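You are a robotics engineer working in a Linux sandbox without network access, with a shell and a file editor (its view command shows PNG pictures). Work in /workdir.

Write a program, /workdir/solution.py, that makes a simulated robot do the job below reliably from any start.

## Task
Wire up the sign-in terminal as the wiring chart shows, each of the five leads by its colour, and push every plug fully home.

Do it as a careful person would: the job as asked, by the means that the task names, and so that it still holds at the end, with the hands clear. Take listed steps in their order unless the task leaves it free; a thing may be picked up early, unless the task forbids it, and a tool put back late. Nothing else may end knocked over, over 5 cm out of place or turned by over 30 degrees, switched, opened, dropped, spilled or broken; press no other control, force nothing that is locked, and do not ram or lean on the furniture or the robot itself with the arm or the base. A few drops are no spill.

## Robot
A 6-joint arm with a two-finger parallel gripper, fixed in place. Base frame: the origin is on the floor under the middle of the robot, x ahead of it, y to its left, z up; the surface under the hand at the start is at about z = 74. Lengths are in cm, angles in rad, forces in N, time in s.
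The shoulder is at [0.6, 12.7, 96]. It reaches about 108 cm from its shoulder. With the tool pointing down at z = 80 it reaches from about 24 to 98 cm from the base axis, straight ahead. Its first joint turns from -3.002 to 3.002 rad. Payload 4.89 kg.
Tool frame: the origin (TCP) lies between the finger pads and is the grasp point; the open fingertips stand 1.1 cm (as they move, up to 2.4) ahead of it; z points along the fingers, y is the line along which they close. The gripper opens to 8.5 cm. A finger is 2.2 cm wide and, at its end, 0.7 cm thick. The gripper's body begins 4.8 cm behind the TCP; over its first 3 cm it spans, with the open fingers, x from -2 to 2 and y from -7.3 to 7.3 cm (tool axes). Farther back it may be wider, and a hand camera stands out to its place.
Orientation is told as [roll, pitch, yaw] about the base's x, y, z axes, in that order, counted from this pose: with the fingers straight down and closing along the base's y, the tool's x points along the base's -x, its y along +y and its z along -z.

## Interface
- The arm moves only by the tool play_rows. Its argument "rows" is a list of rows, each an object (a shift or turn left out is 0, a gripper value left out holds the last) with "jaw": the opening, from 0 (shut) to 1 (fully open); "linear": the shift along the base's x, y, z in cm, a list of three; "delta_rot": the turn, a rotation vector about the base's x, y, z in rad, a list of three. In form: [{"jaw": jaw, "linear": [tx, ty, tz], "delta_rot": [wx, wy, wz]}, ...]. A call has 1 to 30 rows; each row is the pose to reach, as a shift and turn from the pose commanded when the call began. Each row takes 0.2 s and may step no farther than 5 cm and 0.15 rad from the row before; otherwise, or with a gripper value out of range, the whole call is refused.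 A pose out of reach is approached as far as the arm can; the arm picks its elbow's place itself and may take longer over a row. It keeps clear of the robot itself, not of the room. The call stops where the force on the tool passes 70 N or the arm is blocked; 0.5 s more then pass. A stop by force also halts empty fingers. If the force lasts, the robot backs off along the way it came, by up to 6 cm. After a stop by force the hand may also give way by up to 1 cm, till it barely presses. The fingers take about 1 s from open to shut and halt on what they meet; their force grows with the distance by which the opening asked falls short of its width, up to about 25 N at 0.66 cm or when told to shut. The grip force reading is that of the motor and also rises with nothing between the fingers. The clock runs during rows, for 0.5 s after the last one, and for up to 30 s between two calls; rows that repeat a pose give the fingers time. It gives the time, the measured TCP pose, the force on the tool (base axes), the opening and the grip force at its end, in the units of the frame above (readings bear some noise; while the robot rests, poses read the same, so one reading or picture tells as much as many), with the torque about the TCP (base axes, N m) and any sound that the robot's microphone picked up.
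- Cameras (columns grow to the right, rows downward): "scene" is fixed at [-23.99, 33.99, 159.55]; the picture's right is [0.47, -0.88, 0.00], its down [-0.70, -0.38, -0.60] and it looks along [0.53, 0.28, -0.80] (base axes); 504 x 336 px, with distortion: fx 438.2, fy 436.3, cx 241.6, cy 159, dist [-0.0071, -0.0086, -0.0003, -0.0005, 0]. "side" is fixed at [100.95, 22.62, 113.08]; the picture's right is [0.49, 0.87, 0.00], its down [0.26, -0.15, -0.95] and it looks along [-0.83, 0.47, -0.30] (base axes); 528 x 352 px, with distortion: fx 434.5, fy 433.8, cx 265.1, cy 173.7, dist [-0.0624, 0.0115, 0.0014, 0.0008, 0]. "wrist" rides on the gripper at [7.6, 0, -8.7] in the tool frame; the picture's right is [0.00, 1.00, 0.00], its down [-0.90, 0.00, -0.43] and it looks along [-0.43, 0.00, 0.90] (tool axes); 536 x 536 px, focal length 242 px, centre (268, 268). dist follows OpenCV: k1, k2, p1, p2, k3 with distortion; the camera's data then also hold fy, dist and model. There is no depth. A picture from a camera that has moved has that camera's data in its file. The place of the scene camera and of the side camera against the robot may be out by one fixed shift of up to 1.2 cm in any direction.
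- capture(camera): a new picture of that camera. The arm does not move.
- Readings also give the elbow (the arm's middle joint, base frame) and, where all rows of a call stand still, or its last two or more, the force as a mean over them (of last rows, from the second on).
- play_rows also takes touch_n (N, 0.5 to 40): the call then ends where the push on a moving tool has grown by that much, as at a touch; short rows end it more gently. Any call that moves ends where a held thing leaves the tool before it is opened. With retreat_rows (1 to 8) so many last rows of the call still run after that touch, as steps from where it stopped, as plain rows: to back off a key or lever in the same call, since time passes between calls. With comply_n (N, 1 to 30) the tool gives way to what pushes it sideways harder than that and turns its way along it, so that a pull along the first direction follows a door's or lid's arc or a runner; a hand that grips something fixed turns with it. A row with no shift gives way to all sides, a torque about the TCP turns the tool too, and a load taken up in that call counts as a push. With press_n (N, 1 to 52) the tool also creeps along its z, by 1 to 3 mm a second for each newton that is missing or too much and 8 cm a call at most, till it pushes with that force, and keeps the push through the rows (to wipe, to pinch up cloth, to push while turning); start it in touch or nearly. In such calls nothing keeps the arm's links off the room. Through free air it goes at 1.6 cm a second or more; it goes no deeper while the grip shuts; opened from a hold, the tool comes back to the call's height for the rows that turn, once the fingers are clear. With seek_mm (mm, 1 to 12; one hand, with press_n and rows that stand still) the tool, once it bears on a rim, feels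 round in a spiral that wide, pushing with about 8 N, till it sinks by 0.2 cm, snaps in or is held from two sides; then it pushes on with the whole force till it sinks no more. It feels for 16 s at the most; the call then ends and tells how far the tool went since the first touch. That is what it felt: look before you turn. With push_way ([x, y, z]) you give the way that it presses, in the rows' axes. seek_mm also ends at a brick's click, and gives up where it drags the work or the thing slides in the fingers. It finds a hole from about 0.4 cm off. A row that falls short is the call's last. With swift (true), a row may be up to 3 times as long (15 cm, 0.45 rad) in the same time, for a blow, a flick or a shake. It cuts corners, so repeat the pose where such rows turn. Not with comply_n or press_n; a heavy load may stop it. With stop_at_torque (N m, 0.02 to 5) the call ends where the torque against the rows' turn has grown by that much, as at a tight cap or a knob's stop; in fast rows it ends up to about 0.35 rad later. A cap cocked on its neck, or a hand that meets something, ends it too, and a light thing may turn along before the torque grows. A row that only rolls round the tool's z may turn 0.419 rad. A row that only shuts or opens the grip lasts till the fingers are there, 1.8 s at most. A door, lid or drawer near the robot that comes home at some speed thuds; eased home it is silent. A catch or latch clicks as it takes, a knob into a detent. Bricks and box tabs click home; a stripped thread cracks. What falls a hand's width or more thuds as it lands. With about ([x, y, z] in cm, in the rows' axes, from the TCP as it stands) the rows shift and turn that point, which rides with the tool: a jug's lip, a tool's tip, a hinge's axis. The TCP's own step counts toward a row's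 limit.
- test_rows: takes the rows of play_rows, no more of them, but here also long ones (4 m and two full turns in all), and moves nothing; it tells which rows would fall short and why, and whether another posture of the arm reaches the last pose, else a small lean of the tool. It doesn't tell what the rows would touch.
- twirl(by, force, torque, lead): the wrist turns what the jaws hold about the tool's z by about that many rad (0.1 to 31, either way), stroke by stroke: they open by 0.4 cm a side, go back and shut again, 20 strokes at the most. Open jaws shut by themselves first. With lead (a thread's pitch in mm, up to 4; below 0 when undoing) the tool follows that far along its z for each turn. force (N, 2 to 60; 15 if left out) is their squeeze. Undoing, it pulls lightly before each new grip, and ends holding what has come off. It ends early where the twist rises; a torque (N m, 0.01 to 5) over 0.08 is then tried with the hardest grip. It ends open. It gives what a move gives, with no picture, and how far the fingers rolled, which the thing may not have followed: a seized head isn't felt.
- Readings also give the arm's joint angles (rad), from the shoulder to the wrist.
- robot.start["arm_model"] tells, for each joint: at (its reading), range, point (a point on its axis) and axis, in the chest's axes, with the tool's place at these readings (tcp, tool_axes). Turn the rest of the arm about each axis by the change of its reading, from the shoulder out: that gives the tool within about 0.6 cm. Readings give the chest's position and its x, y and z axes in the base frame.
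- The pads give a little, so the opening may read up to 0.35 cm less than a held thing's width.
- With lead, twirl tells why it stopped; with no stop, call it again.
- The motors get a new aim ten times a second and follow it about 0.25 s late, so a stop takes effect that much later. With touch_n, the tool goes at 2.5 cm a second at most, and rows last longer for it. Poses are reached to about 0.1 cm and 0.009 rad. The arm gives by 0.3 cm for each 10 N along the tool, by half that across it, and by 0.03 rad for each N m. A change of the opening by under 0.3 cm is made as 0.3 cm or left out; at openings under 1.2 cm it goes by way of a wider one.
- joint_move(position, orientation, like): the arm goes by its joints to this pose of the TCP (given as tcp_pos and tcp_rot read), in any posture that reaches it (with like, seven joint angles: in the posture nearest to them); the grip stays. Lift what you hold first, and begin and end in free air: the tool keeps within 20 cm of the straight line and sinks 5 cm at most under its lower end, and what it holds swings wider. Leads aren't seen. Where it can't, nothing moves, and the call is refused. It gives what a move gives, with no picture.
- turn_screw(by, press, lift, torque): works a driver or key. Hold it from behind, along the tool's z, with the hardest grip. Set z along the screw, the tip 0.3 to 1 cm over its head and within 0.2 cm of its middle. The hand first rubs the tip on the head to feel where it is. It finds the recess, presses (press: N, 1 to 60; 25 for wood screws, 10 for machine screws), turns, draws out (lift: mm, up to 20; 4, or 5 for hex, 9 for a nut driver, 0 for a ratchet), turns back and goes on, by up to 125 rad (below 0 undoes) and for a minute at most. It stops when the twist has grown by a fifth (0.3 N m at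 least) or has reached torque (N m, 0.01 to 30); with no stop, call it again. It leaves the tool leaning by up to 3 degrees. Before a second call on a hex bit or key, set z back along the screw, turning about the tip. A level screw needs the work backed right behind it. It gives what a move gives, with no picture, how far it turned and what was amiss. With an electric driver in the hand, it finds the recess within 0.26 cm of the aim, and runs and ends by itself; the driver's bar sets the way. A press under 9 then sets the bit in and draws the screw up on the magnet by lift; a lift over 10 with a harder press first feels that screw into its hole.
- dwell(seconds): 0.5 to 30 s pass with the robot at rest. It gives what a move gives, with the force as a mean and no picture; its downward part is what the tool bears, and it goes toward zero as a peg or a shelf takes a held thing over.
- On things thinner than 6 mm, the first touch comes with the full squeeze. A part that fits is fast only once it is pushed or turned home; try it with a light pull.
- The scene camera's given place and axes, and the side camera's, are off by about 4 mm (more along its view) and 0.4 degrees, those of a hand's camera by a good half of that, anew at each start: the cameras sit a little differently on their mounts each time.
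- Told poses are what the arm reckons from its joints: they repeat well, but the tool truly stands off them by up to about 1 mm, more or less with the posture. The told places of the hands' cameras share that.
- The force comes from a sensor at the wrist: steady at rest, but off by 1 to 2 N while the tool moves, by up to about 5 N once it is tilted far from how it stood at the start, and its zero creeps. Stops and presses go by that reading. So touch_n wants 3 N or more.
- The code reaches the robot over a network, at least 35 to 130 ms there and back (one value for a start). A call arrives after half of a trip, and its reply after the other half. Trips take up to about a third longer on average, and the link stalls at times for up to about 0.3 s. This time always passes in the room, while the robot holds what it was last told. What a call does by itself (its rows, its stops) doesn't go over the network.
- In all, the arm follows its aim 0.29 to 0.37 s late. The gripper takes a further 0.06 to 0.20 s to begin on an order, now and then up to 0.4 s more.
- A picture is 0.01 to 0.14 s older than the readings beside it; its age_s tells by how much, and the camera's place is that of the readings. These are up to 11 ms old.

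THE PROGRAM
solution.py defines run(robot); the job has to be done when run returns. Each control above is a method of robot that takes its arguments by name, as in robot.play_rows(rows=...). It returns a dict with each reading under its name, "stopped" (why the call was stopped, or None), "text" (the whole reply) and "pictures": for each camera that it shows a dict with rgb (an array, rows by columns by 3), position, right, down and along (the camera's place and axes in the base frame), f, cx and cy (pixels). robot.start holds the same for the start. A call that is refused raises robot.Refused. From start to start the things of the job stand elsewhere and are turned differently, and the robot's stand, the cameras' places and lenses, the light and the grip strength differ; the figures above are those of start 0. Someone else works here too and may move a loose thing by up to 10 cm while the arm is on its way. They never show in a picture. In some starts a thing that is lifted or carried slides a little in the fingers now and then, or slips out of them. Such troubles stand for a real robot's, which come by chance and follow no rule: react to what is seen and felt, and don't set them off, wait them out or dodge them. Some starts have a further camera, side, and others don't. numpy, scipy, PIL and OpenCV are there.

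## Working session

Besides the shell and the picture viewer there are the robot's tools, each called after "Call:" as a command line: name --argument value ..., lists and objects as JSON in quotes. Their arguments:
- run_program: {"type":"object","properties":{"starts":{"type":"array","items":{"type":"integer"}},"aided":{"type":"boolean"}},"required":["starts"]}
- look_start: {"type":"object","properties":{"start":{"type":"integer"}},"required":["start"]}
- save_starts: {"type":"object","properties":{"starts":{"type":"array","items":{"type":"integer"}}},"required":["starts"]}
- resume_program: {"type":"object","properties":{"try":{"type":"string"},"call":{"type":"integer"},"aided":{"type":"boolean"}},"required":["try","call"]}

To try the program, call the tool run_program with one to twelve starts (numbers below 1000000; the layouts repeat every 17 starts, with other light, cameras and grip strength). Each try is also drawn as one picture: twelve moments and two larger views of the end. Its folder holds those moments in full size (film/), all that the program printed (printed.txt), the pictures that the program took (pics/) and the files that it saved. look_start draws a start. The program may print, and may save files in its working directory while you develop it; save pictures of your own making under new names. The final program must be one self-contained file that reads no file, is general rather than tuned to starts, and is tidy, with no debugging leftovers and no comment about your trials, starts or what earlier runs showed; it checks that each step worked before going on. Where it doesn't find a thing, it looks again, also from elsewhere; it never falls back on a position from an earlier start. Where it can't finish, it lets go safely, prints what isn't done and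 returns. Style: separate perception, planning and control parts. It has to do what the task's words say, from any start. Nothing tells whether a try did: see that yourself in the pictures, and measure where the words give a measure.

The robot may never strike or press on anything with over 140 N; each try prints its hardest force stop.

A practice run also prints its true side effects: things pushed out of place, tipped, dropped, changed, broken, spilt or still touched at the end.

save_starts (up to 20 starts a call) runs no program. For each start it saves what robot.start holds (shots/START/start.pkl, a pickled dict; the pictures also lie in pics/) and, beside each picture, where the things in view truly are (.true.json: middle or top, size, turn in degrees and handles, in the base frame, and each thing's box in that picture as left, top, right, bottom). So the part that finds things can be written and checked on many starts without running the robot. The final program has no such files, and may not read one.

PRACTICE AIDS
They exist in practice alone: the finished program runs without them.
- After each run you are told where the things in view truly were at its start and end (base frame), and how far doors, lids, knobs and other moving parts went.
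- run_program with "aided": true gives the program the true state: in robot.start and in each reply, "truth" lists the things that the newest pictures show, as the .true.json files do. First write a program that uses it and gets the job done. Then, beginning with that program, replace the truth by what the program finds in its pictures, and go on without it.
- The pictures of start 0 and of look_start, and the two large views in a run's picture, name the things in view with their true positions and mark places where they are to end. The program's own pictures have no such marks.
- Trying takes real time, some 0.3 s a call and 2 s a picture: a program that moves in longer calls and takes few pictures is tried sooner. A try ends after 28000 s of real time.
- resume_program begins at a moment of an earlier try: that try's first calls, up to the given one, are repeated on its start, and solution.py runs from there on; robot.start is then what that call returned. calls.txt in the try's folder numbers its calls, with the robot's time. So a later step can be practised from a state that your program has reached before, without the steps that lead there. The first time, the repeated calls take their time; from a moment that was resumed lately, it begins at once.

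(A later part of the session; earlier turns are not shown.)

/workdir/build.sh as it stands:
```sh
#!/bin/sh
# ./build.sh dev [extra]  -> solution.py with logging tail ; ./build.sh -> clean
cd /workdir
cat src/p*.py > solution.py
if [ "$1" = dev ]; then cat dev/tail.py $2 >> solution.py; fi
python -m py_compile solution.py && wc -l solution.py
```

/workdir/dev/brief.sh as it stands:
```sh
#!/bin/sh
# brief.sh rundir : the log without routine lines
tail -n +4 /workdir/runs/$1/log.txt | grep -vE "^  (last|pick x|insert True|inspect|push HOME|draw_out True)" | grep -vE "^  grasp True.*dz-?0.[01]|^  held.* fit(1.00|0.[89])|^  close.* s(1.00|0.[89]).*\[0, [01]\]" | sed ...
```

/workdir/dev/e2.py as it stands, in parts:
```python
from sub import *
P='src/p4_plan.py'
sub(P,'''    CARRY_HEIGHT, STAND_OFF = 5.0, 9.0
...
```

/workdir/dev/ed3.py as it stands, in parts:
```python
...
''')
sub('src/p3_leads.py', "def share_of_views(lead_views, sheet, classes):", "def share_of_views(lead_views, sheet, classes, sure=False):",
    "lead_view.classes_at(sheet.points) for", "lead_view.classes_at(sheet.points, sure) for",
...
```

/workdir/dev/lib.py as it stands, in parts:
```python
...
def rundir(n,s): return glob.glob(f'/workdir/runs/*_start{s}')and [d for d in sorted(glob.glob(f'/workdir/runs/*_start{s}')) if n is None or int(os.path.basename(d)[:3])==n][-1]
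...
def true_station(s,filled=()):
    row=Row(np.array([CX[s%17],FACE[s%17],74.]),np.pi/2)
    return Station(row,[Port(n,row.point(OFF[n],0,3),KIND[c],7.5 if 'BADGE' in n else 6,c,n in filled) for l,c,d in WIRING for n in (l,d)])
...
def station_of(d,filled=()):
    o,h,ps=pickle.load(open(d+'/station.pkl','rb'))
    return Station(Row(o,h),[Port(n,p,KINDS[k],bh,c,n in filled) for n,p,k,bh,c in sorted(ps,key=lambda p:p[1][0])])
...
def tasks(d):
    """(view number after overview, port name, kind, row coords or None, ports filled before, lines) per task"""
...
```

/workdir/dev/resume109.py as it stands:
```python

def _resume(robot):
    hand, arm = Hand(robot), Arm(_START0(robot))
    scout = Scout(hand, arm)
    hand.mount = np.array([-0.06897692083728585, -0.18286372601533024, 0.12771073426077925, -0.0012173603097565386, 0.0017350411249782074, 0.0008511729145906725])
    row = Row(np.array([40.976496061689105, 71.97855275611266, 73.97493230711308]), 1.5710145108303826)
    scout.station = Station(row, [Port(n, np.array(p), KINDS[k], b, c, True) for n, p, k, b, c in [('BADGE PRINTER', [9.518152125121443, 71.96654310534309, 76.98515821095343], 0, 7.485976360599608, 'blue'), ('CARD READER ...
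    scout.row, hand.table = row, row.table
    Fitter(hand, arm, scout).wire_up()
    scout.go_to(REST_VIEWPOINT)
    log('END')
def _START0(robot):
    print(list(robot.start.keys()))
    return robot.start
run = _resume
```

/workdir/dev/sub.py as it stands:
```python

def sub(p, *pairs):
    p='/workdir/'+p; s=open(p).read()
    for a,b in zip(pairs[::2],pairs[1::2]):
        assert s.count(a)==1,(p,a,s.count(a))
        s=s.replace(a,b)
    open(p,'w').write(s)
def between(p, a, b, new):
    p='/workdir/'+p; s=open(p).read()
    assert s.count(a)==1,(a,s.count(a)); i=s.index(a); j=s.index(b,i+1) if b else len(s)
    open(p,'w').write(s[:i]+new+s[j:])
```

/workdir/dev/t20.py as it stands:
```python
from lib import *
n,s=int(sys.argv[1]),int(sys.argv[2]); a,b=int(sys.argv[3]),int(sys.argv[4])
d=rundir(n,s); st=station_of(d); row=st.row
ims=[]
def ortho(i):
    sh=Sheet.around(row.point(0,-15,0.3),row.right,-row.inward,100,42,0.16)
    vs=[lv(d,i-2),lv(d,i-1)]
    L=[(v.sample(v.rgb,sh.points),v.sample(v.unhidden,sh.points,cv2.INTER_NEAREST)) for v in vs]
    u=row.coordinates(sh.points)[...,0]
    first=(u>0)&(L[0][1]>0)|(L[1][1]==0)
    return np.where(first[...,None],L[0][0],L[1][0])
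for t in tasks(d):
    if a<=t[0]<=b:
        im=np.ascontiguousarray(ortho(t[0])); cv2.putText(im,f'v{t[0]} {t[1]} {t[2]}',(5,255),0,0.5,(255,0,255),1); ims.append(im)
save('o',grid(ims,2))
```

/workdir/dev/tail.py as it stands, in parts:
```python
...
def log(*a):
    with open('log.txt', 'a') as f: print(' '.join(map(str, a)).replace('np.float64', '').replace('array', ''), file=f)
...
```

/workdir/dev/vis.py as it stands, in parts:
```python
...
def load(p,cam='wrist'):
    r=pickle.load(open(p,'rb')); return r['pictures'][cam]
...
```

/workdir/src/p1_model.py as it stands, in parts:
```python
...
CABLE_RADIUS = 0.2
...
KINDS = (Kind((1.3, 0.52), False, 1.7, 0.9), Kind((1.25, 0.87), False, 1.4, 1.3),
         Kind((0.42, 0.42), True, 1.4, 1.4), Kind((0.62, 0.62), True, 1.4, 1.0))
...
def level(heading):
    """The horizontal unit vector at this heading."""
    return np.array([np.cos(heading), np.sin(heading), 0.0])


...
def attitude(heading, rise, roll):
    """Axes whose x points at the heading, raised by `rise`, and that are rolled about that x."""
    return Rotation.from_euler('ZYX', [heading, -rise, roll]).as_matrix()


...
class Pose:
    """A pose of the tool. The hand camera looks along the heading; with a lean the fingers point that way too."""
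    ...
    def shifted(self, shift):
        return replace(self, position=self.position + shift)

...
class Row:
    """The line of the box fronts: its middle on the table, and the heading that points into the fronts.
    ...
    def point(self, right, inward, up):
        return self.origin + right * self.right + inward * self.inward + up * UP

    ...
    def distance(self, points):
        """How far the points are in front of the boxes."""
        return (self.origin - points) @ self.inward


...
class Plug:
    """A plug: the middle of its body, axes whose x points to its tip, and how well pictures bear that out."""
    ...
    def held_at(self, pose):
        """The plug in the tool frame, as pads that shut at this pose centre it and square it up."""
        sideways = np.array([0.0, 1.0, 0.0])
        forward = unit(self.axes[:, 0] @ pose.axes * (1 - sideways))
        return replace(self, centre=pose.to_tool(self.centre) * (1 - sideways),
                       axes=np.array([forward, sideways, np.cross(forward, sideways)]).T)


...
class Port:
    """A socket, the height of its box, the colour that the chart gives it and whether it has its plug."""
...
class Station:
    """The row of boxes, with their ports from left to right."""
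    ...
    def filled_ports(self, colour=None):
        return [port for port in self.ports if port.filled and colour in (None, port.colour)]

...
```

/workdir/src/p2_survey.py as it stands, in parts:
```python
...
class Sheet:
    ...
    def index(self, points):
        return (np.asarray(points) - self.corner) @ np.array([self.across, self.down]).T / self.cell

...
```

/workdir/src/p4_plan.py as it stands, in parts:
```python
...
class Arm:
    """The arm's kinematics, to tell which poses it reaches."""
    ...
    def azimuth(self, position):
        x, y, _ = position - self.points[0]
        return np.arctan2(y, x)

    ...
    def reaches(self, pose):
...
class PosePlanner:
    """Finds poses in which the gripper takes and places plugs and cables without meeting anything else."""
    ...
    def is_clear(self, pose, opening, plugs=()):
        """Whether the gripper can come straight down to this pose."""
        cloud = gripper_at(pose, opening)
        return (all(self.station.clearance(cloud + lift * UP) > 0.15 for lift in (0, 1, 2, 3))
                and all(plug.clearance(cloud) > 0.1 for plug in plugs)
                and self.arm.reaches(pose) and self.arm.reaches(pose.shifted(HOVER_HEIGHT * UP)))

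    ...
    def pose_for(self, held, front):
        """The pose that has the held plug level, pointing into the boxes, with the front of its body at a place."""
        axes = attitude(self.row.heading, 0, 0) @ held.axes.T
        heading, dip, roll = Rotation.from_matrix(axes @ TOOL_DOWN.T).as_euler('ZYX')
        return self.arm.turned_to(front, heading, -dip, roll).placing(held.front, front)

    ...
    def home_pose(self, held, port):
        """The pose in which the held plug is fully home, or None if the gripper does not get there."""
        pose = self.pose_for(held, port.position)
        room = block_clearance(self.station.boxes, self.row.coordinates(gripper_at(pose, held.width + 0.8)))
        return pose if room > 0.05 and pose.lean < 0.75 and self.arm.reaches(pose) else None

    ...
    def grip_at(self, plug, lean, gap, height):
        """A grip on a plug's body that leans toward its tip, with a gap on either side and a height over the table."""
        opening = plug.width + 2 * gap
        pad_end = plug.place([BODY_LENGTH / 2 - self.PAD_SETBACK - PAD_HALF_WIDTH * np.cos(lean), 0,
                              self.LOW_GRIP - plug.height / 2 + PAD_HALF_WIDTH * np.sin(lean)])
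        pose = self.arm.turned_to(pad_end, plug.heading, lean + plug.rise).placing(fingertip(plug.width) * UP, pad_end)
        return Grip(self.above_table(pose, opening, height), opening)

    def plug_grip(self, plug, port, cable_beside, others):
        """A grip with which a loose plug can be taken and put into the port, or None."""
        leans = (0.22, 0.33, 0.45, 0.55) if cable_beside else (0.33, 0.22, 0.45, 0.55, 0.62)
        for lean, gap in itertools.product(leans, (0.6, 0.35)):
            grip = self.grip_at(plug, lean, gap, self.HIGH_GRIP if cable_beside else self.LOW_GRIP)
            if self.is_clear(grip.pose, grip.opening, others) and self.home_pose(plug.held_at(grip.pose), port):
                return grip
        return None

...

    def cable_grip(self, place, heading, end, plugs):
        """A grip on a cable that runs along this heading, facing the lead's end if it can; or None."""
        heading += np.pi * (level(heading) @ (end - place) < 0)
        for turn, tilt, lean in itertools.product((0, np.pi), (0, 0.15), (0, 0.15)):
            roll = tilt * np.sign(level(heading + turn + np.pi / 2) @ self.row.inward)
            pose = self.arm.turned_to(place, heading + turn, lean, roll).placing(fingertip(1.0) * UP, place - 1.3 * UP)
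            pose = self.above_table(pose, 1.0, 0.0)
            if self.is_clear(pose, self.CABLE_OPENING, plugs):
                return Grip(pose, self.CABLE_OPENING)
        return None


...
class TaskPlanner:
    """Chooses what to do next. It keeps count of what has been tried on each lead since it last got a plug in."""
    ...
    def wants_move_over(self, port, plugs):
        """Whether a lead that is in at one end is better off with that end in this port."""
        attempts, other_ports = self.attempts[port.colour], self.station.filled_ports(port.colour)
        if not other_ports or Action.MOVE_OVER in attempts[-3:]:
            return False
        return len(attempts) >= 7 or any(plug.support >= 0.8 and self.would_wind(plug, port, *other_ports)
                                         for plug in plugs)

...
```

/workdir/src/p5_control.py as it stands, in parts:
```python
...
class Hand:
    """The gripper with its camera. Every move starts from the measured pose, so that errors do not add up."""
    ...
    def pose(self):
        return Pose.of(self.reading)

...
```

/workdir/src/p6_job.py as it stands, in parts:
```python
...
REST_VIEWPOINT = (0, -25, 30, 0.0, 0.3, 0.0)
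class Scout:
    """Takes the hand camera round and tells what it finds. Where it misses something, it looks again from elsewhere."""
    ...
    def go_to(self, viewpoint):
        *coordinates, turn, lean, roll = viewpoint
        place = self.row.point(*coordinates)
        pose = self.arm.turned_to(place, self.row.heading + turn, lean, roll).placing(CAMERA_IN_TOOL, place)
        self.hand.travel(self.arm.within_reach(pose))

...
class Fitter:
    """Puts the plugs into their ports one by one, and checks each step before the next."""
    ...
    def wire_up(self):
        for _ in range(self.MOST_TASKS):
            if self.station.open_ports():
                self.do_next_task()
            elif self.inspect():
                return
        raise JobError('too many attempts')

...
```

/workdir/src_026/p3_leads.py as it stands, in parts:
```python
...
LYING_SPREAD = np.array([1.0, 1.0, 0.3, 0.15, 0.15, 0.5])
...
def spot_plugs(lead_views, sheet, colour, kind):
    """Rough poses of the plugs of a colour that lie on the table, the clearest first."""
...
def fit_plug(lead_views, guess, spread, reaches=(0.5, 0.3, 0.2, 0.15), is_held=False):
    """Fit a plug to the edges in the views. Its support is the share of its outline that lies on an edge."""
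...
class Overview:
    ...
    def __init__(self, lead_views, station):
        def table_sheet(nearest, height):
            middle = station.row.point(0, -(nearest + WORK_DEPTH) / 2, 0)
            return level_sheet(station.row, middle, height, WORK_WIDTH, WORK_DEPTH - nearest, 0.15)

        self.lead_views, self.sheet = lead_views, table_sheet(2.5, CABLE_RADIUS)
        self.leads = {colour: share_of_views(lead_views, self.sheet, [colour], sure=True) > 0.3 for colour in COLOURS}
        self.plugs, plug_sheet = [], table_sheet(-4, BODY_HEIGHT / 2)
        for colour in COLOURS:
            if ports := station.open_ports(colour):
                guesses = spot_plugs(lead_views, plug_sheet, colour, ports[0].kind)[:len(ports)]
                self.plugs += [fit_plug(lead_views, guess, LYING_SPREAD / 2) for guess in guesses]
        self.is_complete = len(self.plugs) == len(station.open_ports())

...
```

```bash
cd /workdir/dev && cat > e4.py <<'E'
from sub import *
sub('src/p3_leads.py',
'''                guesses = spot_plugs(lead_views, plug_sheet, colour, ports[0].kind)[:len(ports)]
                self.plugs += [fit_plug(lead_views, guess, LYING_SPREAD / 2) for guess in guesses]
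''','''                guesses = spot_plugs(lead_views, plug_sheet, colour, ports[0].kind)[:len(ports) + 2]
                fits = (fit_plug(lead_views, guess, LYING_SPREAD / 2) for guess in guesses)
                self.plugs += itertools.islice(itertools.filterfalse(may_be_shadow, fits), len(ports))
''',
'''        self.lead_views, self.sheet = lead_views, table_sheet(2.5, CABLE_RADIUS)
''','''        def may_be_shadow(plug):
            return plug.colour == 'black' and plug.support < 0.65 and station.row.distance(plug.centre) < 4

        self.lead_views, self.sheet = lead_views, table_sheet(2.5, CABLE_RADIUS)
''')
E
python e4.py; cat > t44.py <<'E'
from lib import *
start=pickle.load(open('/workdir/shots/0/start.pkl','rb'))
n=0
for d in sorted(glob.glob('/workdir/runs/02[356]_start*')):
    if not os.path.exists(d+'/station.pkl'): continue
    s=int(d.split('start')[-1]); arm=Arm(pickle.load(open('/workdir/shots/%d/start.pkl'%(s%17),'rb')))
    for v,name,kind,rc,filled,block in tasks(d):
        st=station_of(d,filled); row=st.row
        port=next(p for p in st.ports if p.name==name)
        m=re.match(r't\d+ v\d+ [A-Z ]+? \w+ \w+ \[(.*?)\] h(\S+) .* s(\S+) seen',block)
        if not m or not st.filled_ports(port.colour) or port.filled: continue
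        plug=Plug(port.colour,port.kind,row.point(*map(float,m[1].split())),attitude(np.radians(float(m[2])),0,0),float(m[3]))
        tp=TaskPlanner(PosePlanner(arm,st)); n+=1
        if tp.wants_move_over(port,[plug]): print(d[-12:],block.split('\n')[0][:100])
print(n)
E
python t44.py | head -20; grep -n "capture" ../runs/026_start116/calls.txt | sed -n '138,141p;158,162p'; head -3 ../runs/026_start116/log.txt
```

```text
026_start116 t1233 v130 POWER PACK DRAW black [-13.7 -16.9   0.7] h115 r-1 roll2 s0.90 seen 1 of 1 setbacks 0
026_start116 t1315 v140 POWER PACK connect black [  1.1 -22.6   0.7] h-175 r-1 roll-4 s0.90 seen 1 of 1 setbacks 
026_start125 t432 v49 POWER DRAW black [ 12.2 -13.1   0.6] h-34 r3 roll2 s1.00 seen 9 of 9 setbacks 1
026_start125 t526 v59 POWER DRAW black [ 27.6 -18.8   0.6] h-15 r2 roll-1 s1.00 seen 9 of 9 setbacks 3
250
625:625 1279.7 s capture
638:638 1311.6 s capture
640:640 1315.4 s capture
642:642 1319.2 s capture
704:704 1420.4 s capture
712:712 1437.5 s capture
736:736 1473.2 s capture
738:738 1477.4 s capture
740:740 1481.9 s capture
mount [(-0.0761), (-0.0675), (0.1532), (-0.0004), (0.0005), (-0.0053)]
wiring blue red green yellow black True
station (([45.85, 67.01, 73.95]), (90.02), [(-31.39, 0, 7.5), (-19.39, 0, 6.0), (-9.48, 0, 6.0), (-4.68, 0, 6.0), (0.11, 2, 6.0), (4.92, 1, 6.0), (9.72, 3, 6.0), (18.42, 2, 6.2), (26.92, 1, 6.0), (35.42, 3, 6.0)])
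```

```bash
cd /workdir/dev && cat > mkresume.py <<'E'
# mkresume.py RUN START OPEN_PORT[,OPEN_PORT...] -> dev/extra.py
from lib import *
d=rundir(int(sys.argv[1]),int(sys.argv[2])); opened=sys.argv[3].split(',')
st=station_of(d); mount=pickle.load(open(sorted(glob.glob(d+'/v*.pkl'))[-1],'rb'))['mount']
open('extra.py','w').write(f'''
def _resume(robot):
    hand, arm = Hand(robot), Arm(robot.start)
    scout = Scout(hand, arm)
    hand.mount = np.array({mount.tolist()})
    row = Row(np.array({st.row.origin.tolist()}), {float(st.row.heading)})
    scout.station = Station(row, [Port(n, np.array(p), KINDS[k], b, c, n not in {opened}) for n, p, k, b, c in {[(p.name,p.position.tolist(),KINDS.index(p.kind),float(p.box_height),p.colour) for p in st.ports]}])
    scout.row, hand.table = row, row.table
    _pickle.dump((row.origin, row.heading, [(p.name, p.position, KINDS.index(p.kind), p.box_height, p.colour) for p in scout.station.ports]), open('station.pkl', 'wb'))
    log('\\n\\n')
    Fitter.MOST_TASKS = 22
    try:
        Fitter(hand, arm, scout).wire_up()
    except Exception:
        log(__import__('traceback').format_exc())
    scout.go_to(REST_VIEWPOINT)
    log('END')
run = _resume
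''')
E
python mkresume.py 26 116 "POWER PACK"; cd ..; ./build.sh dev dev/extra.py; sed -n '630,640p;728,738p' runs/026_start116/calls.txt
```

```text
1917 solution.py
630 1291.5 s play_rows
631 1292.9 s play_rows
632 1300.4 s play_rows
633 1302.1 s play_rows
634 1304.0 s play_rows
635 1305.9 s play_rows
636 1307.4 s play_rows
637 1311.3 s play_rows
638 1311.6 s capture
639 1315.2 s play_rows
640 1315.4 s capture
728 1461.5 s play_rows
729 1462.8 s play_rows
730 1464.1 s play_rows
731 1465.4 s play_rows
732 1467.5 s play_rows
733 1469.4 s play_rows
734 1470.7 s play_rows
735 1472.9 s play_rows
736 1473.2 s capture
737 1476.8 s play_rows
738 1477.4 s capture
```

Call:
resume_program --try "026_start116" --call 636

```text
start 116: the program ran to its end; ended at 2400 s after 599 calls; force stops 0; side effects: none; picture: runs/028_start116/film.png
truly, at the start (base frame, cm): blue lead middle [33.7, 58.6, 74.2]; blue plug middle [55.7, 56.1, 74.6], turned -95.0 degrees; blue plug middle [11.7, 61.3, 74.6], turned 83.0 degrees; red lead middle [57.4, 49.9, 74.3]; red plug middle [36.0, 44.5, 74.6], turned 102.0 degrees; red plug middle [79.1, 52.4, 74.6], turned -90.0 degrees; green lead middle [47.9, 62.1, 74.2]; green plug middle [70.3, 61.1, 74.6], turned -93.0 degrees; green plug middle [25.6, 63.1, 74.6], turned 87.0 degrees; yellow lead middle [57.0, 48.0, 74.2]; yellow plug middle [34.8, 49.4, 74.6], turned 95.0 degrees; yellow plug middle [79.2, 45.5, 74.6], turned -95.0 degrees; black lead middle [46.8, 54.6, 74.2]; black plug middle [69.0, 54.0, 74.6], turned -92.0 degrees; black plug middle [24.6, 55.5, 74.6], turned 88.0 degrees; blue tray middle [89.0, -3.0, 75.7], turned -90.0 degrees
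truly, at the end (base frame, cm): blue lead middle [26.3, 55.2, 75.3]; blue plug middle [36.4, 65.5, 77.0], turned 0.0 degrees; blue plug middle [14.5, 65.5, 77.0], turned 0.0 degrees; red lead middle [35.5, 54.5, 75.4]; red plug middle [26.5, 65.5, 77.0], turned 0.0 degrees; red plug middle [41.2, 65.5, 77.0], turned 0.0 degrees; green lead middle [51.6, 55.9, 75.3]; green plug middle [64.3, 65.8, 77.0], turned 0.0 degrees; green plug middle [46.0, 65.8, 77.0], turned 0.0 degrees; yellow lead middle [60.4, 55.3, 75.2]; yellow plug middle [50.8, 65.8, 77.0], turned 0.0 degrees; yellow plug middle [72.8, 65.8, 77.0], turned 0.0 degrees; black lead middle [66.2, 50.7, 75.0]; black plug middle [55.6, 65.6, 77.0], turned 0.0 degrees; black plug middle [63.3, 37.6, 74.6], turned 119.0 degrees; wiring chart middle [51.2, 89.1, 88.7], turned 0.0 degrees
```

```bash
cd /workdir/dev && ./brief.sh 028_start116 170 | head -90; python t20.py 28 116 0 60
```

```text
TASK t1315 v2 POWER PACK MOVE None seen 1 of 1 sb0
 t1332 heard: pop
 held t1357 v5 x-0.45 z2.48 lean20.0 s0.74 fit0.74 rise -1 y-0.00 w 1.4
 move short t1362 v5 [81.29 62.96 79.14] 1.57 at [81.14 62.03 79.13] 1.58 ['out of reach, approached as far as the arm can: row 3 row 3: joint 3 at its end 1 is at the sh
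 insert False
 held t1368 v6 x-0.42 z2.48 lean19.7 s0.68 fit0.68 rise 1 y0.01 w 1.4
 move short t1373 v6 [81.28 62.99 79.16] 1.57 at [81.2 62.07 79.17] 1.57 ['out of reach, approached as far as the arm can: row 3 row 3: joint 3 at its end 1 is at the sho
 insert False
 lay_down roll -0.00283639506376554
 reseat True POWER False POWER PACK False
TASK t1396 v8 POWER connect black [ 25.3 -19.1 0.6] h-173 r0 s1.00 seen 2 of 2 sb1
TASK t1470 v18 POWER PACK DRAW None seen 0 of 1 sb0
 drawplan 29 end [ 14.5 -25.4 0. ] [ 10.6, -22.5, 2.5], 2.09, [ 0. , -25.3, 2.5], 2.88
TASK t1508 v23 POWER PACK DRAW black [ 0.3 -15.4 1. ] h81 r-5 s0.98 seen 1 of 1 sb1
 drawplan 39 end [ 0.3 -15.4 1. ] [ -0.5, -22.9, 2.6], 1.57, [ 9. , -28.4, 2.6], 2.43
TASK t1544 v28 POWER PACK MOVE None seen 1 of 1 sb2
 t1561 heard: pop
 held t1586 v31 x-0.41 z2.47 lean18.9 s0.00 fit0.68 rise 0 y0.00 w 1.4
 move short t1591 v31 [81.28 63.04 79.16] 1.57 at [81.19 61.69 79.14] 1.57 ['out of reach, approached as far as the arm can: row 2 row 2: joint 3 at its end 1 is at the s
 insert False
 held t1597 v32 x-0.47 z2.47 lean18.6 s0.67 fit0.67 rise 0 y-0.01 w 1.4
 move short t1602 v32 [81.27 62.99 79.15] 1.57 at [81.07 61.6 79.11] 1.57 ['out of reach, approached as far as the arm can: row 2 row 2: joint 3 at its end 1 is at the sh
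 insert False
 lay_down roll 0.00563456488457037
 reseat True POWER False POWER PACK False
TASK t1625 v34 POWER PACK connect black [ 35.4 -19.9 0.6] h83 r0 s1.00 seen 2 of 2 sb3
 move short t1632 v35 [88.28 45.91 87.49] 1.57 at [87.03 45.8 87.46] 1.57 ['out of reach, approached as far as the arm can: row 4 row 4: joint 3 at its end 1 is at the sh
 move short t1656 v40 [81.3 63.1 79.23] 1.57 at [81.1 61.4 79.26] 1.56 ['out of reach, approached as far as the arm can: row 1 row 1: joint 3 at its end 1 is at the shoul
 insert False
 move short t1666 v41 [81.29 63.11 79.24] 1.57 at [81.12 61.46 79.17] 1.57 ['out of reach, approached as far as the arm can: row 1 row 1: joint 3 at its end 1 is at the s
 insert False
 lay_down roll 0.0019075230182004077
TASK t1690 v43 POWER PACK connect black [ 35.3 -19.9 0.6] h88 r0 s1.00 seen 2 of 2 sb4
 move short t1696 v44 [88.21 45.92 87.49] 1.57 at [87.1 45.84 87.42] 1.57 ['out of reach, approached as far as the arm can: row 4 row 4: joint 3 at its end 1 is at the sh
 held t1715 v49 x-0.33 z2.46 lean19.3 s0.74 fit0.74 rise -0 y0.02 w 1.4
 move short t1720 v49 [81.3 63.11 79.18] 1.57 at [81.18 61.78 79.16] 1.57 ['out of reach, approached as far as the arm can: row 2 row 2: joint 3 at its end 1 is at the sh
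 insert False
 held t1726 v50 x-0.34 z2.47 lean19.2 s0.71 fit0.71 rise 0 y0.01 w 1.4
 move short t1731 v50 [81.28 63.1 79.19] 1.57 at [81.11 62.16 79.2 ] 1.57 ['out of reach, approached as far as the arm can: row 3 row 3: joint 3 at its end 1 is at the sh
 insert False
 lay_down roll -0.005899767597569383
TASK t1754 v52 POWER DRAW black [ 11.4 -23.8 0.6] h128 r-0 s1.00 seen 2 of 2 sb5
 drawplan 20 end [ 11.4 -23.8 0.6] [ 14. , -27.3, 2.5], 2.09, [ 21. , -27.3, 2.5], 2.8
TASK t1789 v57 POWER connect black [ 18.3 -24.1 0.6] h127 r0 s1.00 seen 2 of 2 sb6
TASK t1855 v65 POWER PACK DRAW black [ 35. -18.3 0.6] h22 r-0 s1.00 seen 1 of 1 sb0
 drawplan 21 end [ 35. -18.3 0.6] [ 30. , -20.1, 2.5], 3.49, [ 23. , -20.1, 2.5], 3.24
TASK t1894 v70 POWER PACK DRAW black [ 28.3 -19.6 0.6] h6 r-0 s1.00 seen 1 of 1 sb1
 drawplan 21 end [ 28.3 -19.6 0.6] [ 24.3, -20. , 2.5], 3.32, [ 20.8, -26.1, 2.5], 4.06
 move short t1918 v73 [66.67 40.92 77.92] 4.06 at [69.12 45.52 77.91] 3.51 ['out of reach, approached as far as the arm can: row 3 row 3: joint 6 at its end 1 is at the s
 put_back None
TASK t1933 v75 POWER PACK DRAW black [ 28.3 -19.3 0.6] h10 r0 s1.00 seen 1 of 1 sb2
 drawplan 21 end [ 28.3 -19.3 0.6] [ 21.6, -20.6, 2.5], 3.32, [ 16.7, -25.6, 2.5], 3.67
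 move short t1956 v78 [62.56 41.42 77.92] 3.67 at [64.6 43.59 77.93] 3.52 ['out of reach, approached as far as the arm can: row 5 row 5: joint 6 at its end 1 is at the sh
 put_back None
TASK t1972 v80 POWER PACK DRAW black [ 28.3 -19.5 0.6] h8 r-0 s1.00 seen 1 of 1 sb3
 drawplan 32 end [ 28.3 -19.5 0.6] [ 18.4, -21.5, 2.5], 3.49, [ 12.4, -25. , 2.5], 3.65
 move short t1995 v83 [58.25 41.98 77.92] 3.65 at [61.88 44.21 77.92] 3.54 ['out of reach, approached as far as the arm can: row 4 row 4: joint 6 at its end 1 is at the s
 put_back None
TASK t2010 v85 POWER PACK DRAW black [ 28.1 -18.3 0.6] h17 r-0 s1.00 seen 1 of 1 sb4
 drawplan 29 end [ 28.1 -18.3 0.6] [ 21.9, -20.4, 2.5], 3.49, [ 15.8, -23.9, 2.5], 3.62
 move short t2034 v88 [61.71 43.15 77.92] 3.62 at [65.32 45.42 77.94] 3.54 ['out of reach, approached as far as the arm can: row 4 row 4: joint 6 at its end 1 is at the s
 put_back None
TASK t2049 v90 POWER PACK DRAW black [ 28. -18.4 0.6] h17 r-0 s1.00 seen 1 of 1 sb5
 drawplan 28 end [ 28. -18.4 0.6] [ 13.3, -24.3, 2.5], 3.49, [ 6.5, -22.5, 2.5], 3.27
TASK t2089 v95 POWER PACK DRAW black [ 22.2 -20.3 0.6] h7 r1 s1.00 seen 1 of 1 sb6
 drawplan 22 end [ 22.2 -20.3 0.6] [ 13.2, -21.5, 2.5], 3.32, [ 7.1, -25. , 2.5], 3.52
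TASK t2127 v100 POWER PACK MOVE None seen 1 of 1 sb7
 t2144 heard: pop
 held t2169 v103 x-0.41 z2.43 lean18.9 s0.00 fit0.70 rise -1 y0.00 w 1.4
 move short t2174 v103 [81.28 63.05 79.12] 1.57 at [81.13 61.91 79.11] 1.58 ['out of reach, approached as far as the arm can: row 3 row 3: joint 3 at its end 1 is at the 
 insert False
 held t2180 v104 x-0.50 z2.44 lean19.5 s0.70 fit0.70 rise -1 y-0.01 w 1.4
 move short t2185 v104 [81.27 62.95 79.1 ] 1.57 at [81.2 62.09 79.14] 1.58 ['out of reach, approached as far as the arm can: row 3 row 3: joint 3 at its end 1 is at the s
 insert False
 lay_down roll 0.0019317537233355386
 reseat True POWER False POWER PACK False
TASK t2208 v106 POWER connect black [ 24.1 -18.4 0.6] h-174 r-0 s1.00 seen 2 of 2 sb8
TASK t2274 v114 POWER PACK DRAW black [ 17.5 -29.9 0.6] h-150 r-1 s1.00 seen 1 of 1 sb0
 drawplan 21 end [ 17.5 -29.9 0.6] [ 21.3, -27.7, 2.5], 3.49, [ 28.1, -29.5, 2.5], 2.88
 move short t2290 v117 [67.2 39.36 82.42] 3.49 at [67.11 39.68 83.99] 3.45 ['out of reach, approached as far as the arm can: row 2 row 2: joint 6 at its end 1 is at the s
TASK t2300 v119 POWER PACK DRAW black [ 17.5 -29.9 0.6] h-150 r-1 s1.00 seen 1 of 1 sb1
 drawplan 22 end [ 17.5 -29.9 0.6] [ 24.5, -26.6, 2.5], 3.32, [ 2.5, -26.6, 2.5], 4.52
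 move short t2324 v122 [48.38 40.45 77.92] 4.52 at [67.27 40.67 77.87] 3.46 ['out of reach, approached as far as the arm can: row 4 row 4: joint 6 at its end 1 is at the 
 put_back None
TASK t2339 v124 POWER PACK DRAW black [ 17.6 -29.9 0.6] h-148 r-0 s1.00 seen 1 of 1 sb2
 drawplan 32 end [ 17.6 -29.9 0.6] [ 24.5, -26.4, 2.5], 3.32, [ 2.5, -26.4, 2.5], 4.52
 move short t2363 v127 [48.33 40.65 77.92] 4.52 at [67.25 40.78 77.92] 3.47 ['out of reach, approached as far as the arm can: row 4 row 4: joint 6 at its end 1 is at the 
 put_back None
TASK t2378 v129 POWER PACK DRAW black [ 17.3 -29.5 0.6] h-151 r-1 s1.00 seen 1 of 1 sb3
 drawplan 20 end [ 17.3 -29.5 0.6] [ 22. , -26.9, 2.5], 3.49, [ 29. , -26.9, 2.5], 3.13
```

View /workdir/v/o.png

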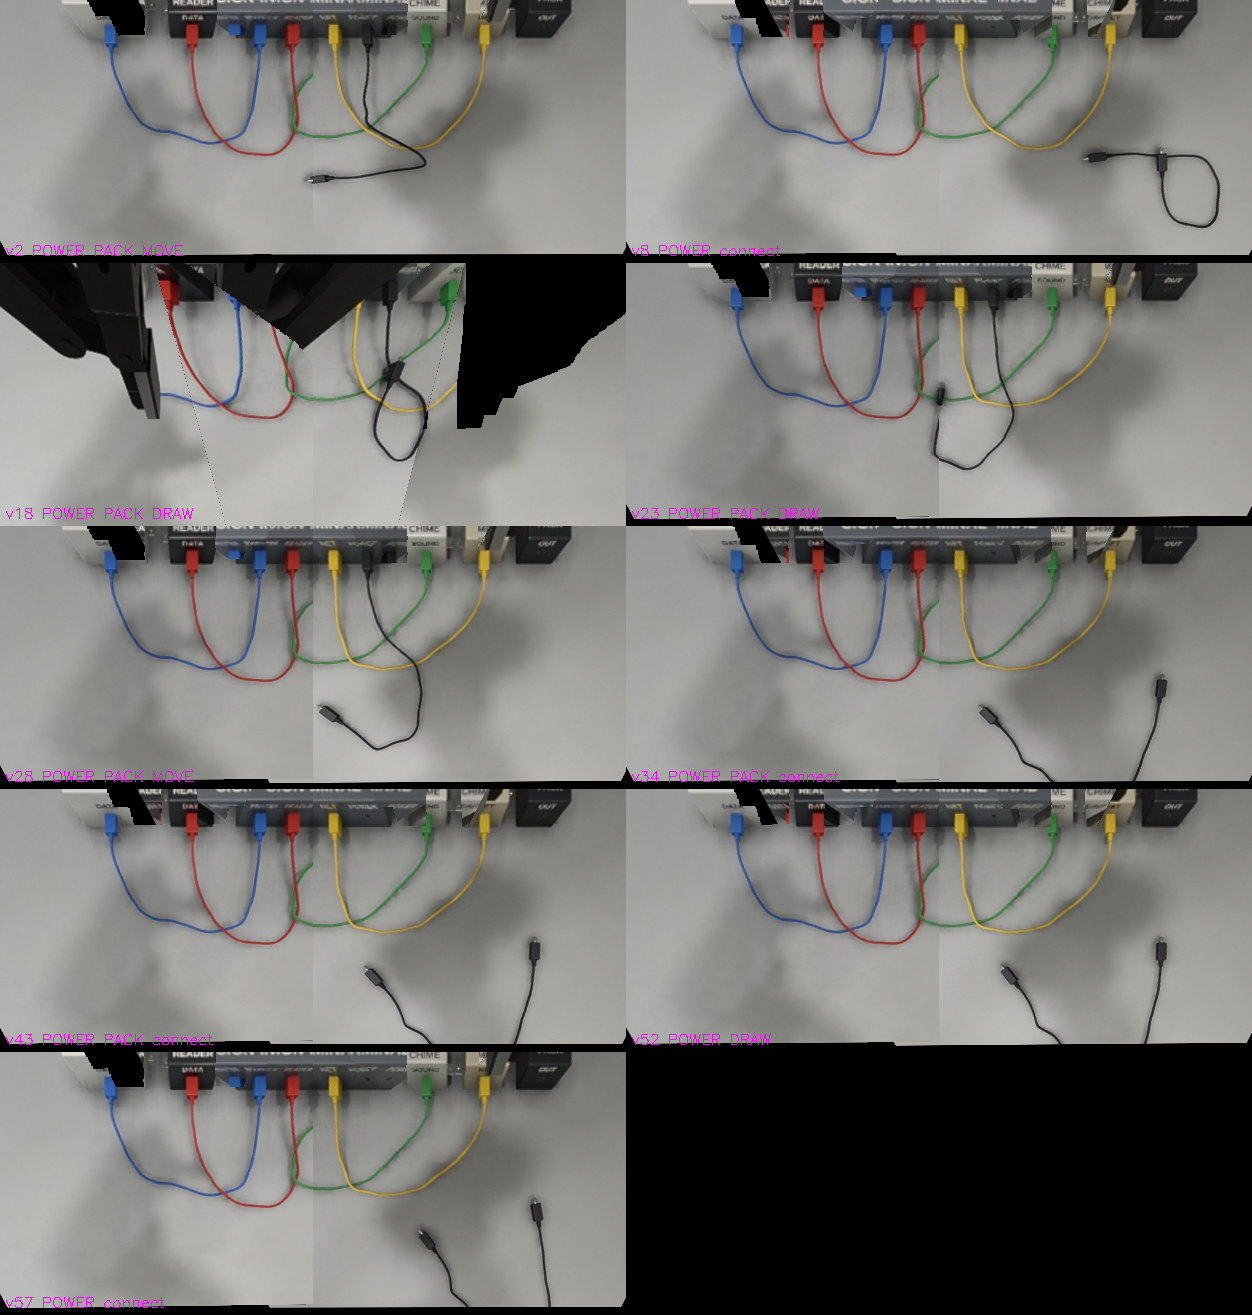

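```bash
cd /workdir/dev && grep -c "out of reach" ../runs/02[356]_start*/log.txt | grep -v ":0"; grep -h "out of reach" ../runs/02[356]_start*/log.txt | cut -c1-220 | head; python - <<'E'
import pickle
s=pickle.load(open('/workdir/shots/14/start.pkl','rb'))
print(s['arm_model']); print({k:v for k,v in s.items() if k not in('pictures','arm_model','text')})
E
```

```text
../runs/026_start123/log.txt:2
   move short t4 v0 [-76.27  86.26 112.  ] 2.33 at [ 24.41  26.08 111.99] 0.48  ["out of reach, approached as far as the arm can: row 8 (row 8: the arm would meet the robot's body; short by 1.6 cm and 0.017 rad)"] [0.5, 
   move short t13 v1 [-76.27  86.26 112.  ] 3.03 at [ 24.45  26.07 112.  ] 0.48  ["out of reach, approached as far as the arm can: row 1 (row 1: the arm would meet the robot's body; short by 3.9 cm and 0.087 rad)"] [0.6,
{'at': [0.61662, 0.01955, 0.0, 1.90415, 1.92405, 1.57115, 0.61715], 'range': [[-2.96706, 2.96706], [-1.65806, 1.95477], [0.0, 0.0], [0.03491, 2.86234], [-1.15192, 4.76475], [-2.96706, 2.96706], [-3.05433, 3.05433]], 'point': [[6.0, 0.0, 0.0], [-1.98, 11.26, 0.0], [-1.98, 11.26, 0.0], [6.28, 1.05, 42.49], [36.28, 22.33, 28.94], [28.94, 32.69, 28.94], [37.1, 38.47, 18.94]], 'axis': [[0.0, 0.0, 1.0], [-0.5783, 0.8158, 0.0], [0.0, 0.0, 0.0], [-0.5783, 0.8158, 0.0], [0.5783, -0.8158, 0.0], [-0.8158, -0.5783, -0.0002], [0.0004, -0.0001, -1.0]], 'slides': [False, False, False, False, False, False, False], 'tcp': [37.1, 38.47, 4.74], 'tool_axes': [[-1.0, 0.0005, -0.0004], [0.0005, 1.0, -0.0001], [0.0004, -0.0001, -1.0]]}
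{'stopped': None, 'time_s': 0.0, 'tcp_pos': [37.13, 38.45, 100.75], 'tcp_rot': [0.0, 0.0, -0.002], 'wrist_force': [0.0, 0.0, 0.0], 'ft_torque': [0.0, 0.0, 0.0], 'gripper_width': 8.51, 'finger_force': 0.2, 'joint angles': [0.616, 0.019, 0.0, 1.904, 1.923, 1.571, 0.618], 'elbow': [6.3, 1.08, 138.5], 'chest position': [0.01, -0.0, 95.99], 'chest axes': [[1.0, -0.0004, 0.0], [0.0004, 1.0, 0.0], [0.0, 0.0, 1.0]]}
```

Call:
save_starts --starts '[116]'

```text
shots/116: start.pkl, pics/000_scene.true.json, pics/000_wrist.true.json, pics/000_side.true.json
```

```bash
cd /workdir/dev && cat > t45.py <<'E'
from lib import *
for s in list(range(17))+[116,120,121,123,127]:
    start=pickle.load(open('/workdir/shots/%d/start.pkl'%s,'rb')); arm=Arm(start); st=true_station(s); P=PosePlanner(arm,st)
    port=next(p for p in st.ports if p.name=='POWER PACK')
    plug=Plug('black',port.kind,st.row.point(20,-15,0.6),attitude(np.pi/2,0,0))
    out=[]
    for lean in (0.22,0.33,0.45,0.55,0.62):
        g=P.grip_at(plug,lean,0.6,0.12); pose=P.pose_for(plug.held_at(g.pose),port.position)
        d=[k for k in np.arange(-6,12,0.25) if arm.reaches(pose.shifted(k*level(arm.azimuth(pose.position))))]
        out.append(max(d) if d else None)
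    print(s,port.position[:2],'chest',start['chest position'],out)
E
python t45.py; grep -h -B6 "insert True" ../runs/02[356]_start*/log.txt | grep -A8 "POWER PACK connect" | grep "held" | sed -E 's/.*lean([0-9]+).*/\1/' | sort -n | uniq -c
```

```text
0 [61.34 77.  ] chest [-0.01, -0.01, 96.0] [np.float64(3.0), np.float64(5.25), np.float64(7.25), np.float64(8.75), np.float64(9.75)]
1 [66.34 67.  ] chest [-0.0, 0.01, 96.01] [np.float64(7.25), np.float64(9.25), np.float64(11.0), np.float64(11.75), np.float64(11.75)]
2 [71.34 67.  ] chest [0.0, -0.01, 96.02] [np.float64(3.5), np.float64(5.5), np.float64(7.25), np.float64(8.5), np.float64(9.5)]
3 [71.34 67.  ] chest [0.01, 0.02, 96.0] [np.float64(3.75), np.float64(5.5), np.float64(7.25), np.float64(8.75), np.float64(9.5)]
4 [76.34 72.  ] chest [0.0, -0.01, 96.01] [np.float64(-3.5), np.float64(-1.5), np.float64(0.25), np.float64(1.5), np.float64(2.5)]
5 [71.34 67.  ] chest [-0.01, -0.01, 96.01] [np.float64(3.75), np.float64(5.5), np.float64(7.25), np.float64(8.75), np.float64(9.5)]
6 [71.34 67.  ] chest [0.01, 0.01, 96.0] [np.float64(3.75), np.float64(5.5), np.float64(7.25), np.float64(8.75), np.float64(9.5)]
7 [76.34 72.  ] chest [0.01, 0.01, 96.0] [np.float64(-3.5), np.float64(-1.5), np.float64(0.25), np.float64(1.5), np.float64(2.5)]
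8 [66.34 67.  ] chest [0.0, -0.01, 95.99] [np.float64(7.25), np.float64(9.25), np.float64(11.0), np.float64(11.75), np.float64(11.75)]
9 [81.34 67.  ] chest [0.0, 0.01, 96.0] [np.float64(-4.0), np.float64(-2.25), np.float64(-0.5), np.float64(0.75), np.float64(1.5)]
10 [71.34 77.  ] chest [-0.0, 0.0, 96.0] [np.float64(-3.5), np.float64(-1.5), np.float64(0.5), np.float64(2.0), np.float64(2.75)]
11 [71.34 67.  ] chest [-0.0, 0.01, 96.0] [np.float64(3.75), np.float64(5.5), np.float64(7.25), np.float64(8.75), np.float64(9.5)]
12 [66.34 77.  ] chest [0.0, 0.01, 95.99] [np.float64(0.0), np.float64(2.0), np.float64(4.0), np.float64(5.5), np.float64(6.5)]
13 [71.34 67.  ] chest [0.01, -0.01, 96.01] [np.float64(3.5), np.float64(5.5), np.float64(7.25), np.float64(8.75), np.float64(9.5)]
14 [81.34 67.  ] chest [0.01, -0.0, 95.99] [np.float64(-4.0), np.float64(-2.25), np.float64(-0.5), np.float64(0.75), np.float64(1.5)]
15 [76.34 67.  ] chest [0.03, -0.02, 96.0] [np.float64(-0.25), np.float64(1.75), np.float64(3.5), np.float64(4.75), np.float64(5.5)]
16 [71.34 77.  ] chest [-0.0, 0.02, 95.99] [np.float64(-3.25), np.float64(-1.5), np.float64(0.5), np.float64(2.0), np.float64(3.0)]
116 [81.34 67.  ] chest [-0.02, 0.0, 95.99] [np.float64(-4.0), np.float64(-2.25), np.float64(-0.5), np.float64(0.75), np.float64(1.5)]
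120 [66.34 67.  ] chest [0.02, 0.01, 95.99] [np.float64(7.25), np.float64(9.25), np.float64(11.0), np.float64(11.75), np.float64(11.75)]
121 [71.34 67.  ] chest [0.01, 0.0, 96.0] [np.float64(3.5), np.float64(5.5), np.float64(7.25), np.float64(8.75), np.float64(9.5)]
123 [76.34 72.  ] chest [-0.01, 0.01, 96.01] [np.float64(-3.5), np.float64(-1.5), np.float64(0.25), np.float64(1.5), np.float64(2.5)]
127 [66.34 67.  ] chest [-0.0, -0.0, 96.0] [np.float64(7.25), np.float64(9.25), np.float64(11.0), np.float64(11.75), np.float64(11.75)]
```

```bash
cd /workdir/dev && cat > t46.py <<'E'
from lib import *
for d in sorted(glob.glob('/workdir/runs/02[356]_start*')):
    s=int(d.split('start')[-1])
    if s%17 not in (4,7,9,10,14,16,15,12) or not os.path.exists(d+'/station.pkl'): continue
    for v,name,kind,rc,filled,block in tasks(d):
        if name=='POWER PACK' and 'push' in block:
            print(d[-12:],s%17,re.findall(r'grasp True (lean\S+)',block),re.findall(r'held.*? (lean\S+)',block),[l[:150] for l in re.findall(r'push .*',block)])
E
python t46.py
```

```text
023_start109 7 ['lean0.44'] ['lean25.8'] ['push HOME [ 0.02 -0.02] r-1 -0.74/2 -0.74/2 -0.61/4 -0.58/7 -0.49/6 -0.44/9 -0.41/9 -0.38/11 -0.04/6* 0.09/7 0.09/9 0.09/12 0.09/16 0.09/7']
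023_start114 12 ['lean0.32'] ['lean16.9'] ['push HOME [0.03 0.08] r-0 -0.96/3 -0.92/3 -0.81/4 -0.73/6 -0.69/7 -0.59/9 -0.55/11 -0.45/13 -0.42/14 -0.12/8* -0.05/9 -0.04/14 -0.04/17 -0.05/8']
023_start116 14 ['lean0.56'] ['lean31.4'] ['push ON_RIM [0.09 0.12] r-0 -0.87/3 -0.87/5 -0.83/7 -0.83/10 -0.82/12 -0.83/15 -0.83/10', 'push ON_RIM [ 0.01 -0.27] r-1 -0.88/2 -0.87/5 -0.86/7 -0.85/10 -0.85/13 -0.86/8', 'push HOME [0.03 0.31] r-0 -0.77/3 -0.70/4 -0.64/7 -0.63/9 -0.50/8 -0.45/10 -0.39/12 -0.37/13 -0.32/15 0.04/10* 0.03/13 0.04/16 0.04/18 0.04/11']
025_start106 4 ['lean0.46'] ['lean25.7'] ['push HOME [ 0.03 -0.02] r-0 -0.97/2 -0.87/2 -0.78/4 -0.73/5 -0.61/6 -0.57/7 -0.55/10 -0.48/12 -0.44/14 -0.40/15 0.01/9* 0.00/10 0.01/15 0.00/19 0.01/8']
025_start111 9 ['lean0.56'] ['lean31.4'] ['push HOME [ 0.05 -0.04] r-0 -1.34/3 -1.20/3 -1.05/2 -0.94/2 -0.87/4 -0.80/4 -0.72/6 -0.63/7 -0.61/9 -0.50/10 -0.45/13 -0.42/13 -0.36/16 -0.34/17 0.06/']
025_start112 10 ['lean0.46'] ['lean26.9'] ['push HOME [0.02 0.01] r-0 -0.90/2 -0.85/3 -0.77/5 -0.73/7 -0.59/7 -0.53/9 -0.51/12 -0.48/13 -0.42/15 -0.03/9* -0.03/10 -0.02/14 -0.03/16 -0.03/10']
025_start117 15 ['lean0.34'] ['lean20.2'] ['push HOME [-0.06 -0.04] r-1 -0.80/5 -0.71/5 -0.65/5 -0.58/8 -0.59/10 -0.44/9 -0.39/11 -0.33/14 -0.30/15 0.11/9* 0.11/13 0.12/16 0.11/19 0.12/11']
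025_start118 16 ['lean0.45'] ['lean25.6'] ['push HOME [-0.    0.02] r-0 -0.93/2 -0.92/4 -0.80/5 -0.71/6 -0.67/7 -0.55/9 -0.49/11 -0.47/13 -0.41/14 -0.08/10* 0.05/10 0.07/13 0.06/18 0.06/8']
026_start106 4 ['lean0.41'] ['lean26.0', 'lean26.0'] ['push HOME [ 0.01 -0.06] r-1 -0.88/2 -0.84/3 -0.72/4 -0.66/6 -0.65/8 -0.54/8 -0.49/10 -0.44/13 -0.39/15 -0.02/8* 0.01/10 0.01/12 0.01/16 0.01/8']
026_start116 14 ['lean0.54', 'lean0.33'] ['lean31.0', 'lean31.0', 'lean16.7'] ['push HOME [0.03 0.  ] r-0 -0.85/3 -0.84/3 -0.72/6 -0.70/9 -0.58/8 -0.54/10 -0.53/11 -0.46/13 -0.43/15 -0.06/9* -0.06/11 -0.07/14 -0.06/16 -0.06/11', 'push HOME [-0.05  0.07] r-0 -0.93/2 -0.95/4 -0.78/5 -0.74/6 -0.73/9 -0.60/8 -0.58/11 -0.51/13 -0.19/8* -0.08/8 -0.07/11 -0.07/14 -0.07/17 -0.08/8']
026_start126 7 ['lean0.45'] ['lean26.1', 'lean27.1'] ['push HOME [ 0.01 -0.01] r-1 -0.84/2 -0.73/3 -0.67/5 -0.64/6 -0.51/7 -0.47/9 -0.44/11 -0.42/11 -0.35/14 0.03/8* 0.04/10 0.03/12 0.04/16 0.03/10']
```

```bash
cd /workdir/dev && cat > t47.py <<'E'
from lib import *
start=pickle.load(open('/workdir/shots/116/start.pkl','rb'))
for m in (0.15,0.05,0.0):
    Arm.JOINT_MARGIN=m; arm=Arm(start)
    for p,l in (([81.14,62.03,79.13],20),([81.19,61.69,79.14],18.9),([81.1,61.4,79.26],19)):
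        pose=Pose(np.array(p),1.57,np.radians(l))
        print(m,p,max(k for k in np.arange(-6,12,0.05) if arm.reaches(pose.shifted(k*level(arm.azimuth(pose.position))))).round(2))
E
python t47.py; grep -m1 "out of reach" ../runs/028_start116/log.txt
```

```text
0.15 [81.14, 62.03, 79.13] -0.3
0.15 [81.19, 61.69, 79.14] -0.4
0.15 [81.1, 61.4, 79.26] -0.15
0.05 [81.14, 62.03, 79.13] -0.05
0.05 [81.19, 61.69, 79.14] -0.15
0.05 [81.1, 61.4, 79.26] 0.1
0.0 [81.14, 62.03, 79.13] -0.0
0.0 [81.19, 61.69, 79.14] -0.1
0.0 [81.1, 61.4, 79.26] 0.15
   move short t1362 v5 [81.29 62.96 79.14] 1.57 at [81.14 62.03 79.13] 1.58  ['out of reach, approached as far as the arm can: row 3 (row 3: joint 3 at its end (1 is at the shoulder); short by 0.5 cm and 0.0 rad)'] [-0.4, 0.1, -1.2]
```

```bash
cd /workdir/dev && cat > e5.py <<'E'
from sub import *
P='src/p4_plan.py'
between(P,'    def plug_grip','    def cable_grip','''    def serves(self, grip, plug, port, others=()):
        """Whether the fingers get to a grip on a plug, and with it to the port with some reach to spare."""
        home = self.is_clear(grip.pose, grip.opening, others) and self.home_pose(plug.held_at(grip.pose), port)
        return home and self.arm.reaches(home.shifted(0.6 * self.row.inward))

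    def plug_grip(self, plug, port, cable_beside, others):
        """A grip with which a loose plug can be taken and put into the port, or None."""
        leans = (0.22, 0.33, 0.45, 0.55) if cable_beside else (0.33, 0.22, 0.45, 0.55, 0.62, 0.69)
        grips = (self.grip_at(plug, lean, gap, self.HIGH_GRIP if cable_beside else self.LOW_GRIP)
                 for lean in leans for gap in (0.6, 0.35))
        return next((grip for grip in grips if self.serves(grip, plug, port, others)), None)

    def seated_grip(self, plug, port):
        """A grip with which a seated plug, even one that is askew, can be taken and put into the port; or None."""
        grips = (self.grip_at(plug, lean, 0.9, 0) for lean in (0.33, 0.45, 0.55, 0.62, 0.69))
        return next((grip for grip in grips if self.serves(grip, plug, port)), None)

''')
sub('dev/mkresume.py',"Arm(robot.start)","Arm({ {k:v for k,v in pickle.load(open('/workdir/shots/'+sys.argv[2]+'/start.pkl','rb')).items() if k not in ('pictures','text')} })")
E
python e5.py; python mkresume.py 26 116 "POWER PACK"; cd ..; ./build.sh dev dev/extra.py; grep -c "array" dev/extra.py; grep "Arm(" dev/extra.py | cut -c1-200
```

```text
1917 solution.py
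3
    hand, arm = Hand(robot), Arm({'stopped': None, 'time_s': 0.0, 'tcp_pos': [55.77, 5.73, 101.65], 'tcp_rot': [0.0, 0.0, 0.0], 'wrist_force': [0.0, 0.0, 0.0], 'ft_torque': [0.0, 0.0, 0.0], 'gripper_w
```

Call:
resume_program --try "026_start116" --call 636

```text
start 116: the program ran to its end; ended at 1552 s after 149 calls; force stops 0; side effects: none; picture: runs/030_start116/film.png
truly, at the start (base frame, cm): blue lead middle [33.7, 58.6, 74.2]; blue plug middle [55.7, 56.1, 74.6], turned -95.0 degrees; blue plug middle [11.7, 61.3, 74.6], turned 83.0 degrees; red lead middle [57.4, 49.9, 74.3]; red plug middle [36.0, 44.5, 74.6], turned 102.0 degrees; red plug middle [79.1, 52.4, 74.6], turned -90.0 degrees; green lead middle [47.9, 62.1, 74.2]; green plug middle [70.3, 61.1, 74.6], turned -93.0 degrees; green plug middle [25.6, 63.1, 74.6], turned 87.0 degrees; yellow lead middle [57.0, 48.0, 74.2]; yellow plug middle [34.8, 49.4, 74.6], turned 95.0 degrees; yellow plug middle [79.2, 45.5, 74.6], turned -95.0 degrees; black lead middle [46.8, 54.6, 74.2]; black plug middle [69.0, 54.0, 74.6], turned -92.0 degrees; black plug middle [24.6, 55.5, 74.6], turned 88.0 degrees; blue tray middle [89.0, -3.0, 75.7], turned -90.0 degrees
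truly, at the end (base frame, cm): blue lead middle [26.3, 55.2, 75.3]; blue plug middle [36.4, 65.5, 77.0], turned 0.0 degrees; blue plug middle [14.5, 65.5, 77.0], turned 0.0 degrees; red lead middle [35.5, 54.5, 75.4]; red plug middle [26.5, 65.5, 77.0], turned 0.0 degrees; red plug middle [41.2, 65.5, 77.0], turned 0.0 degrees; green lead middle [51.6, 55.9, 75.3]; green plug middle [64.3, 65.8, 77.0], turned 0.0 degrees; green plug middle [46.0, 65.8, 77.0], turned 0.0 degrees; yellow lead middle [61.5, 55.0, 75.3]; yellow plug middle [50.8, 65.8, 77.0], turned 0.0 degrees; yellow plug middle [72.8, 65.8, 77.0], turned 0.0 degrees; black lead middle [68.1, 55.6, 75.6]; black plug middle [81.3, 65.6, 77.0], turned 0.0 degrees; black plug middle [55.6, 65.6, 77.0], turned 0.0 degrees; wiring chart middle [51.2, 89.1, 88.7], turned 0.0 degrees
```

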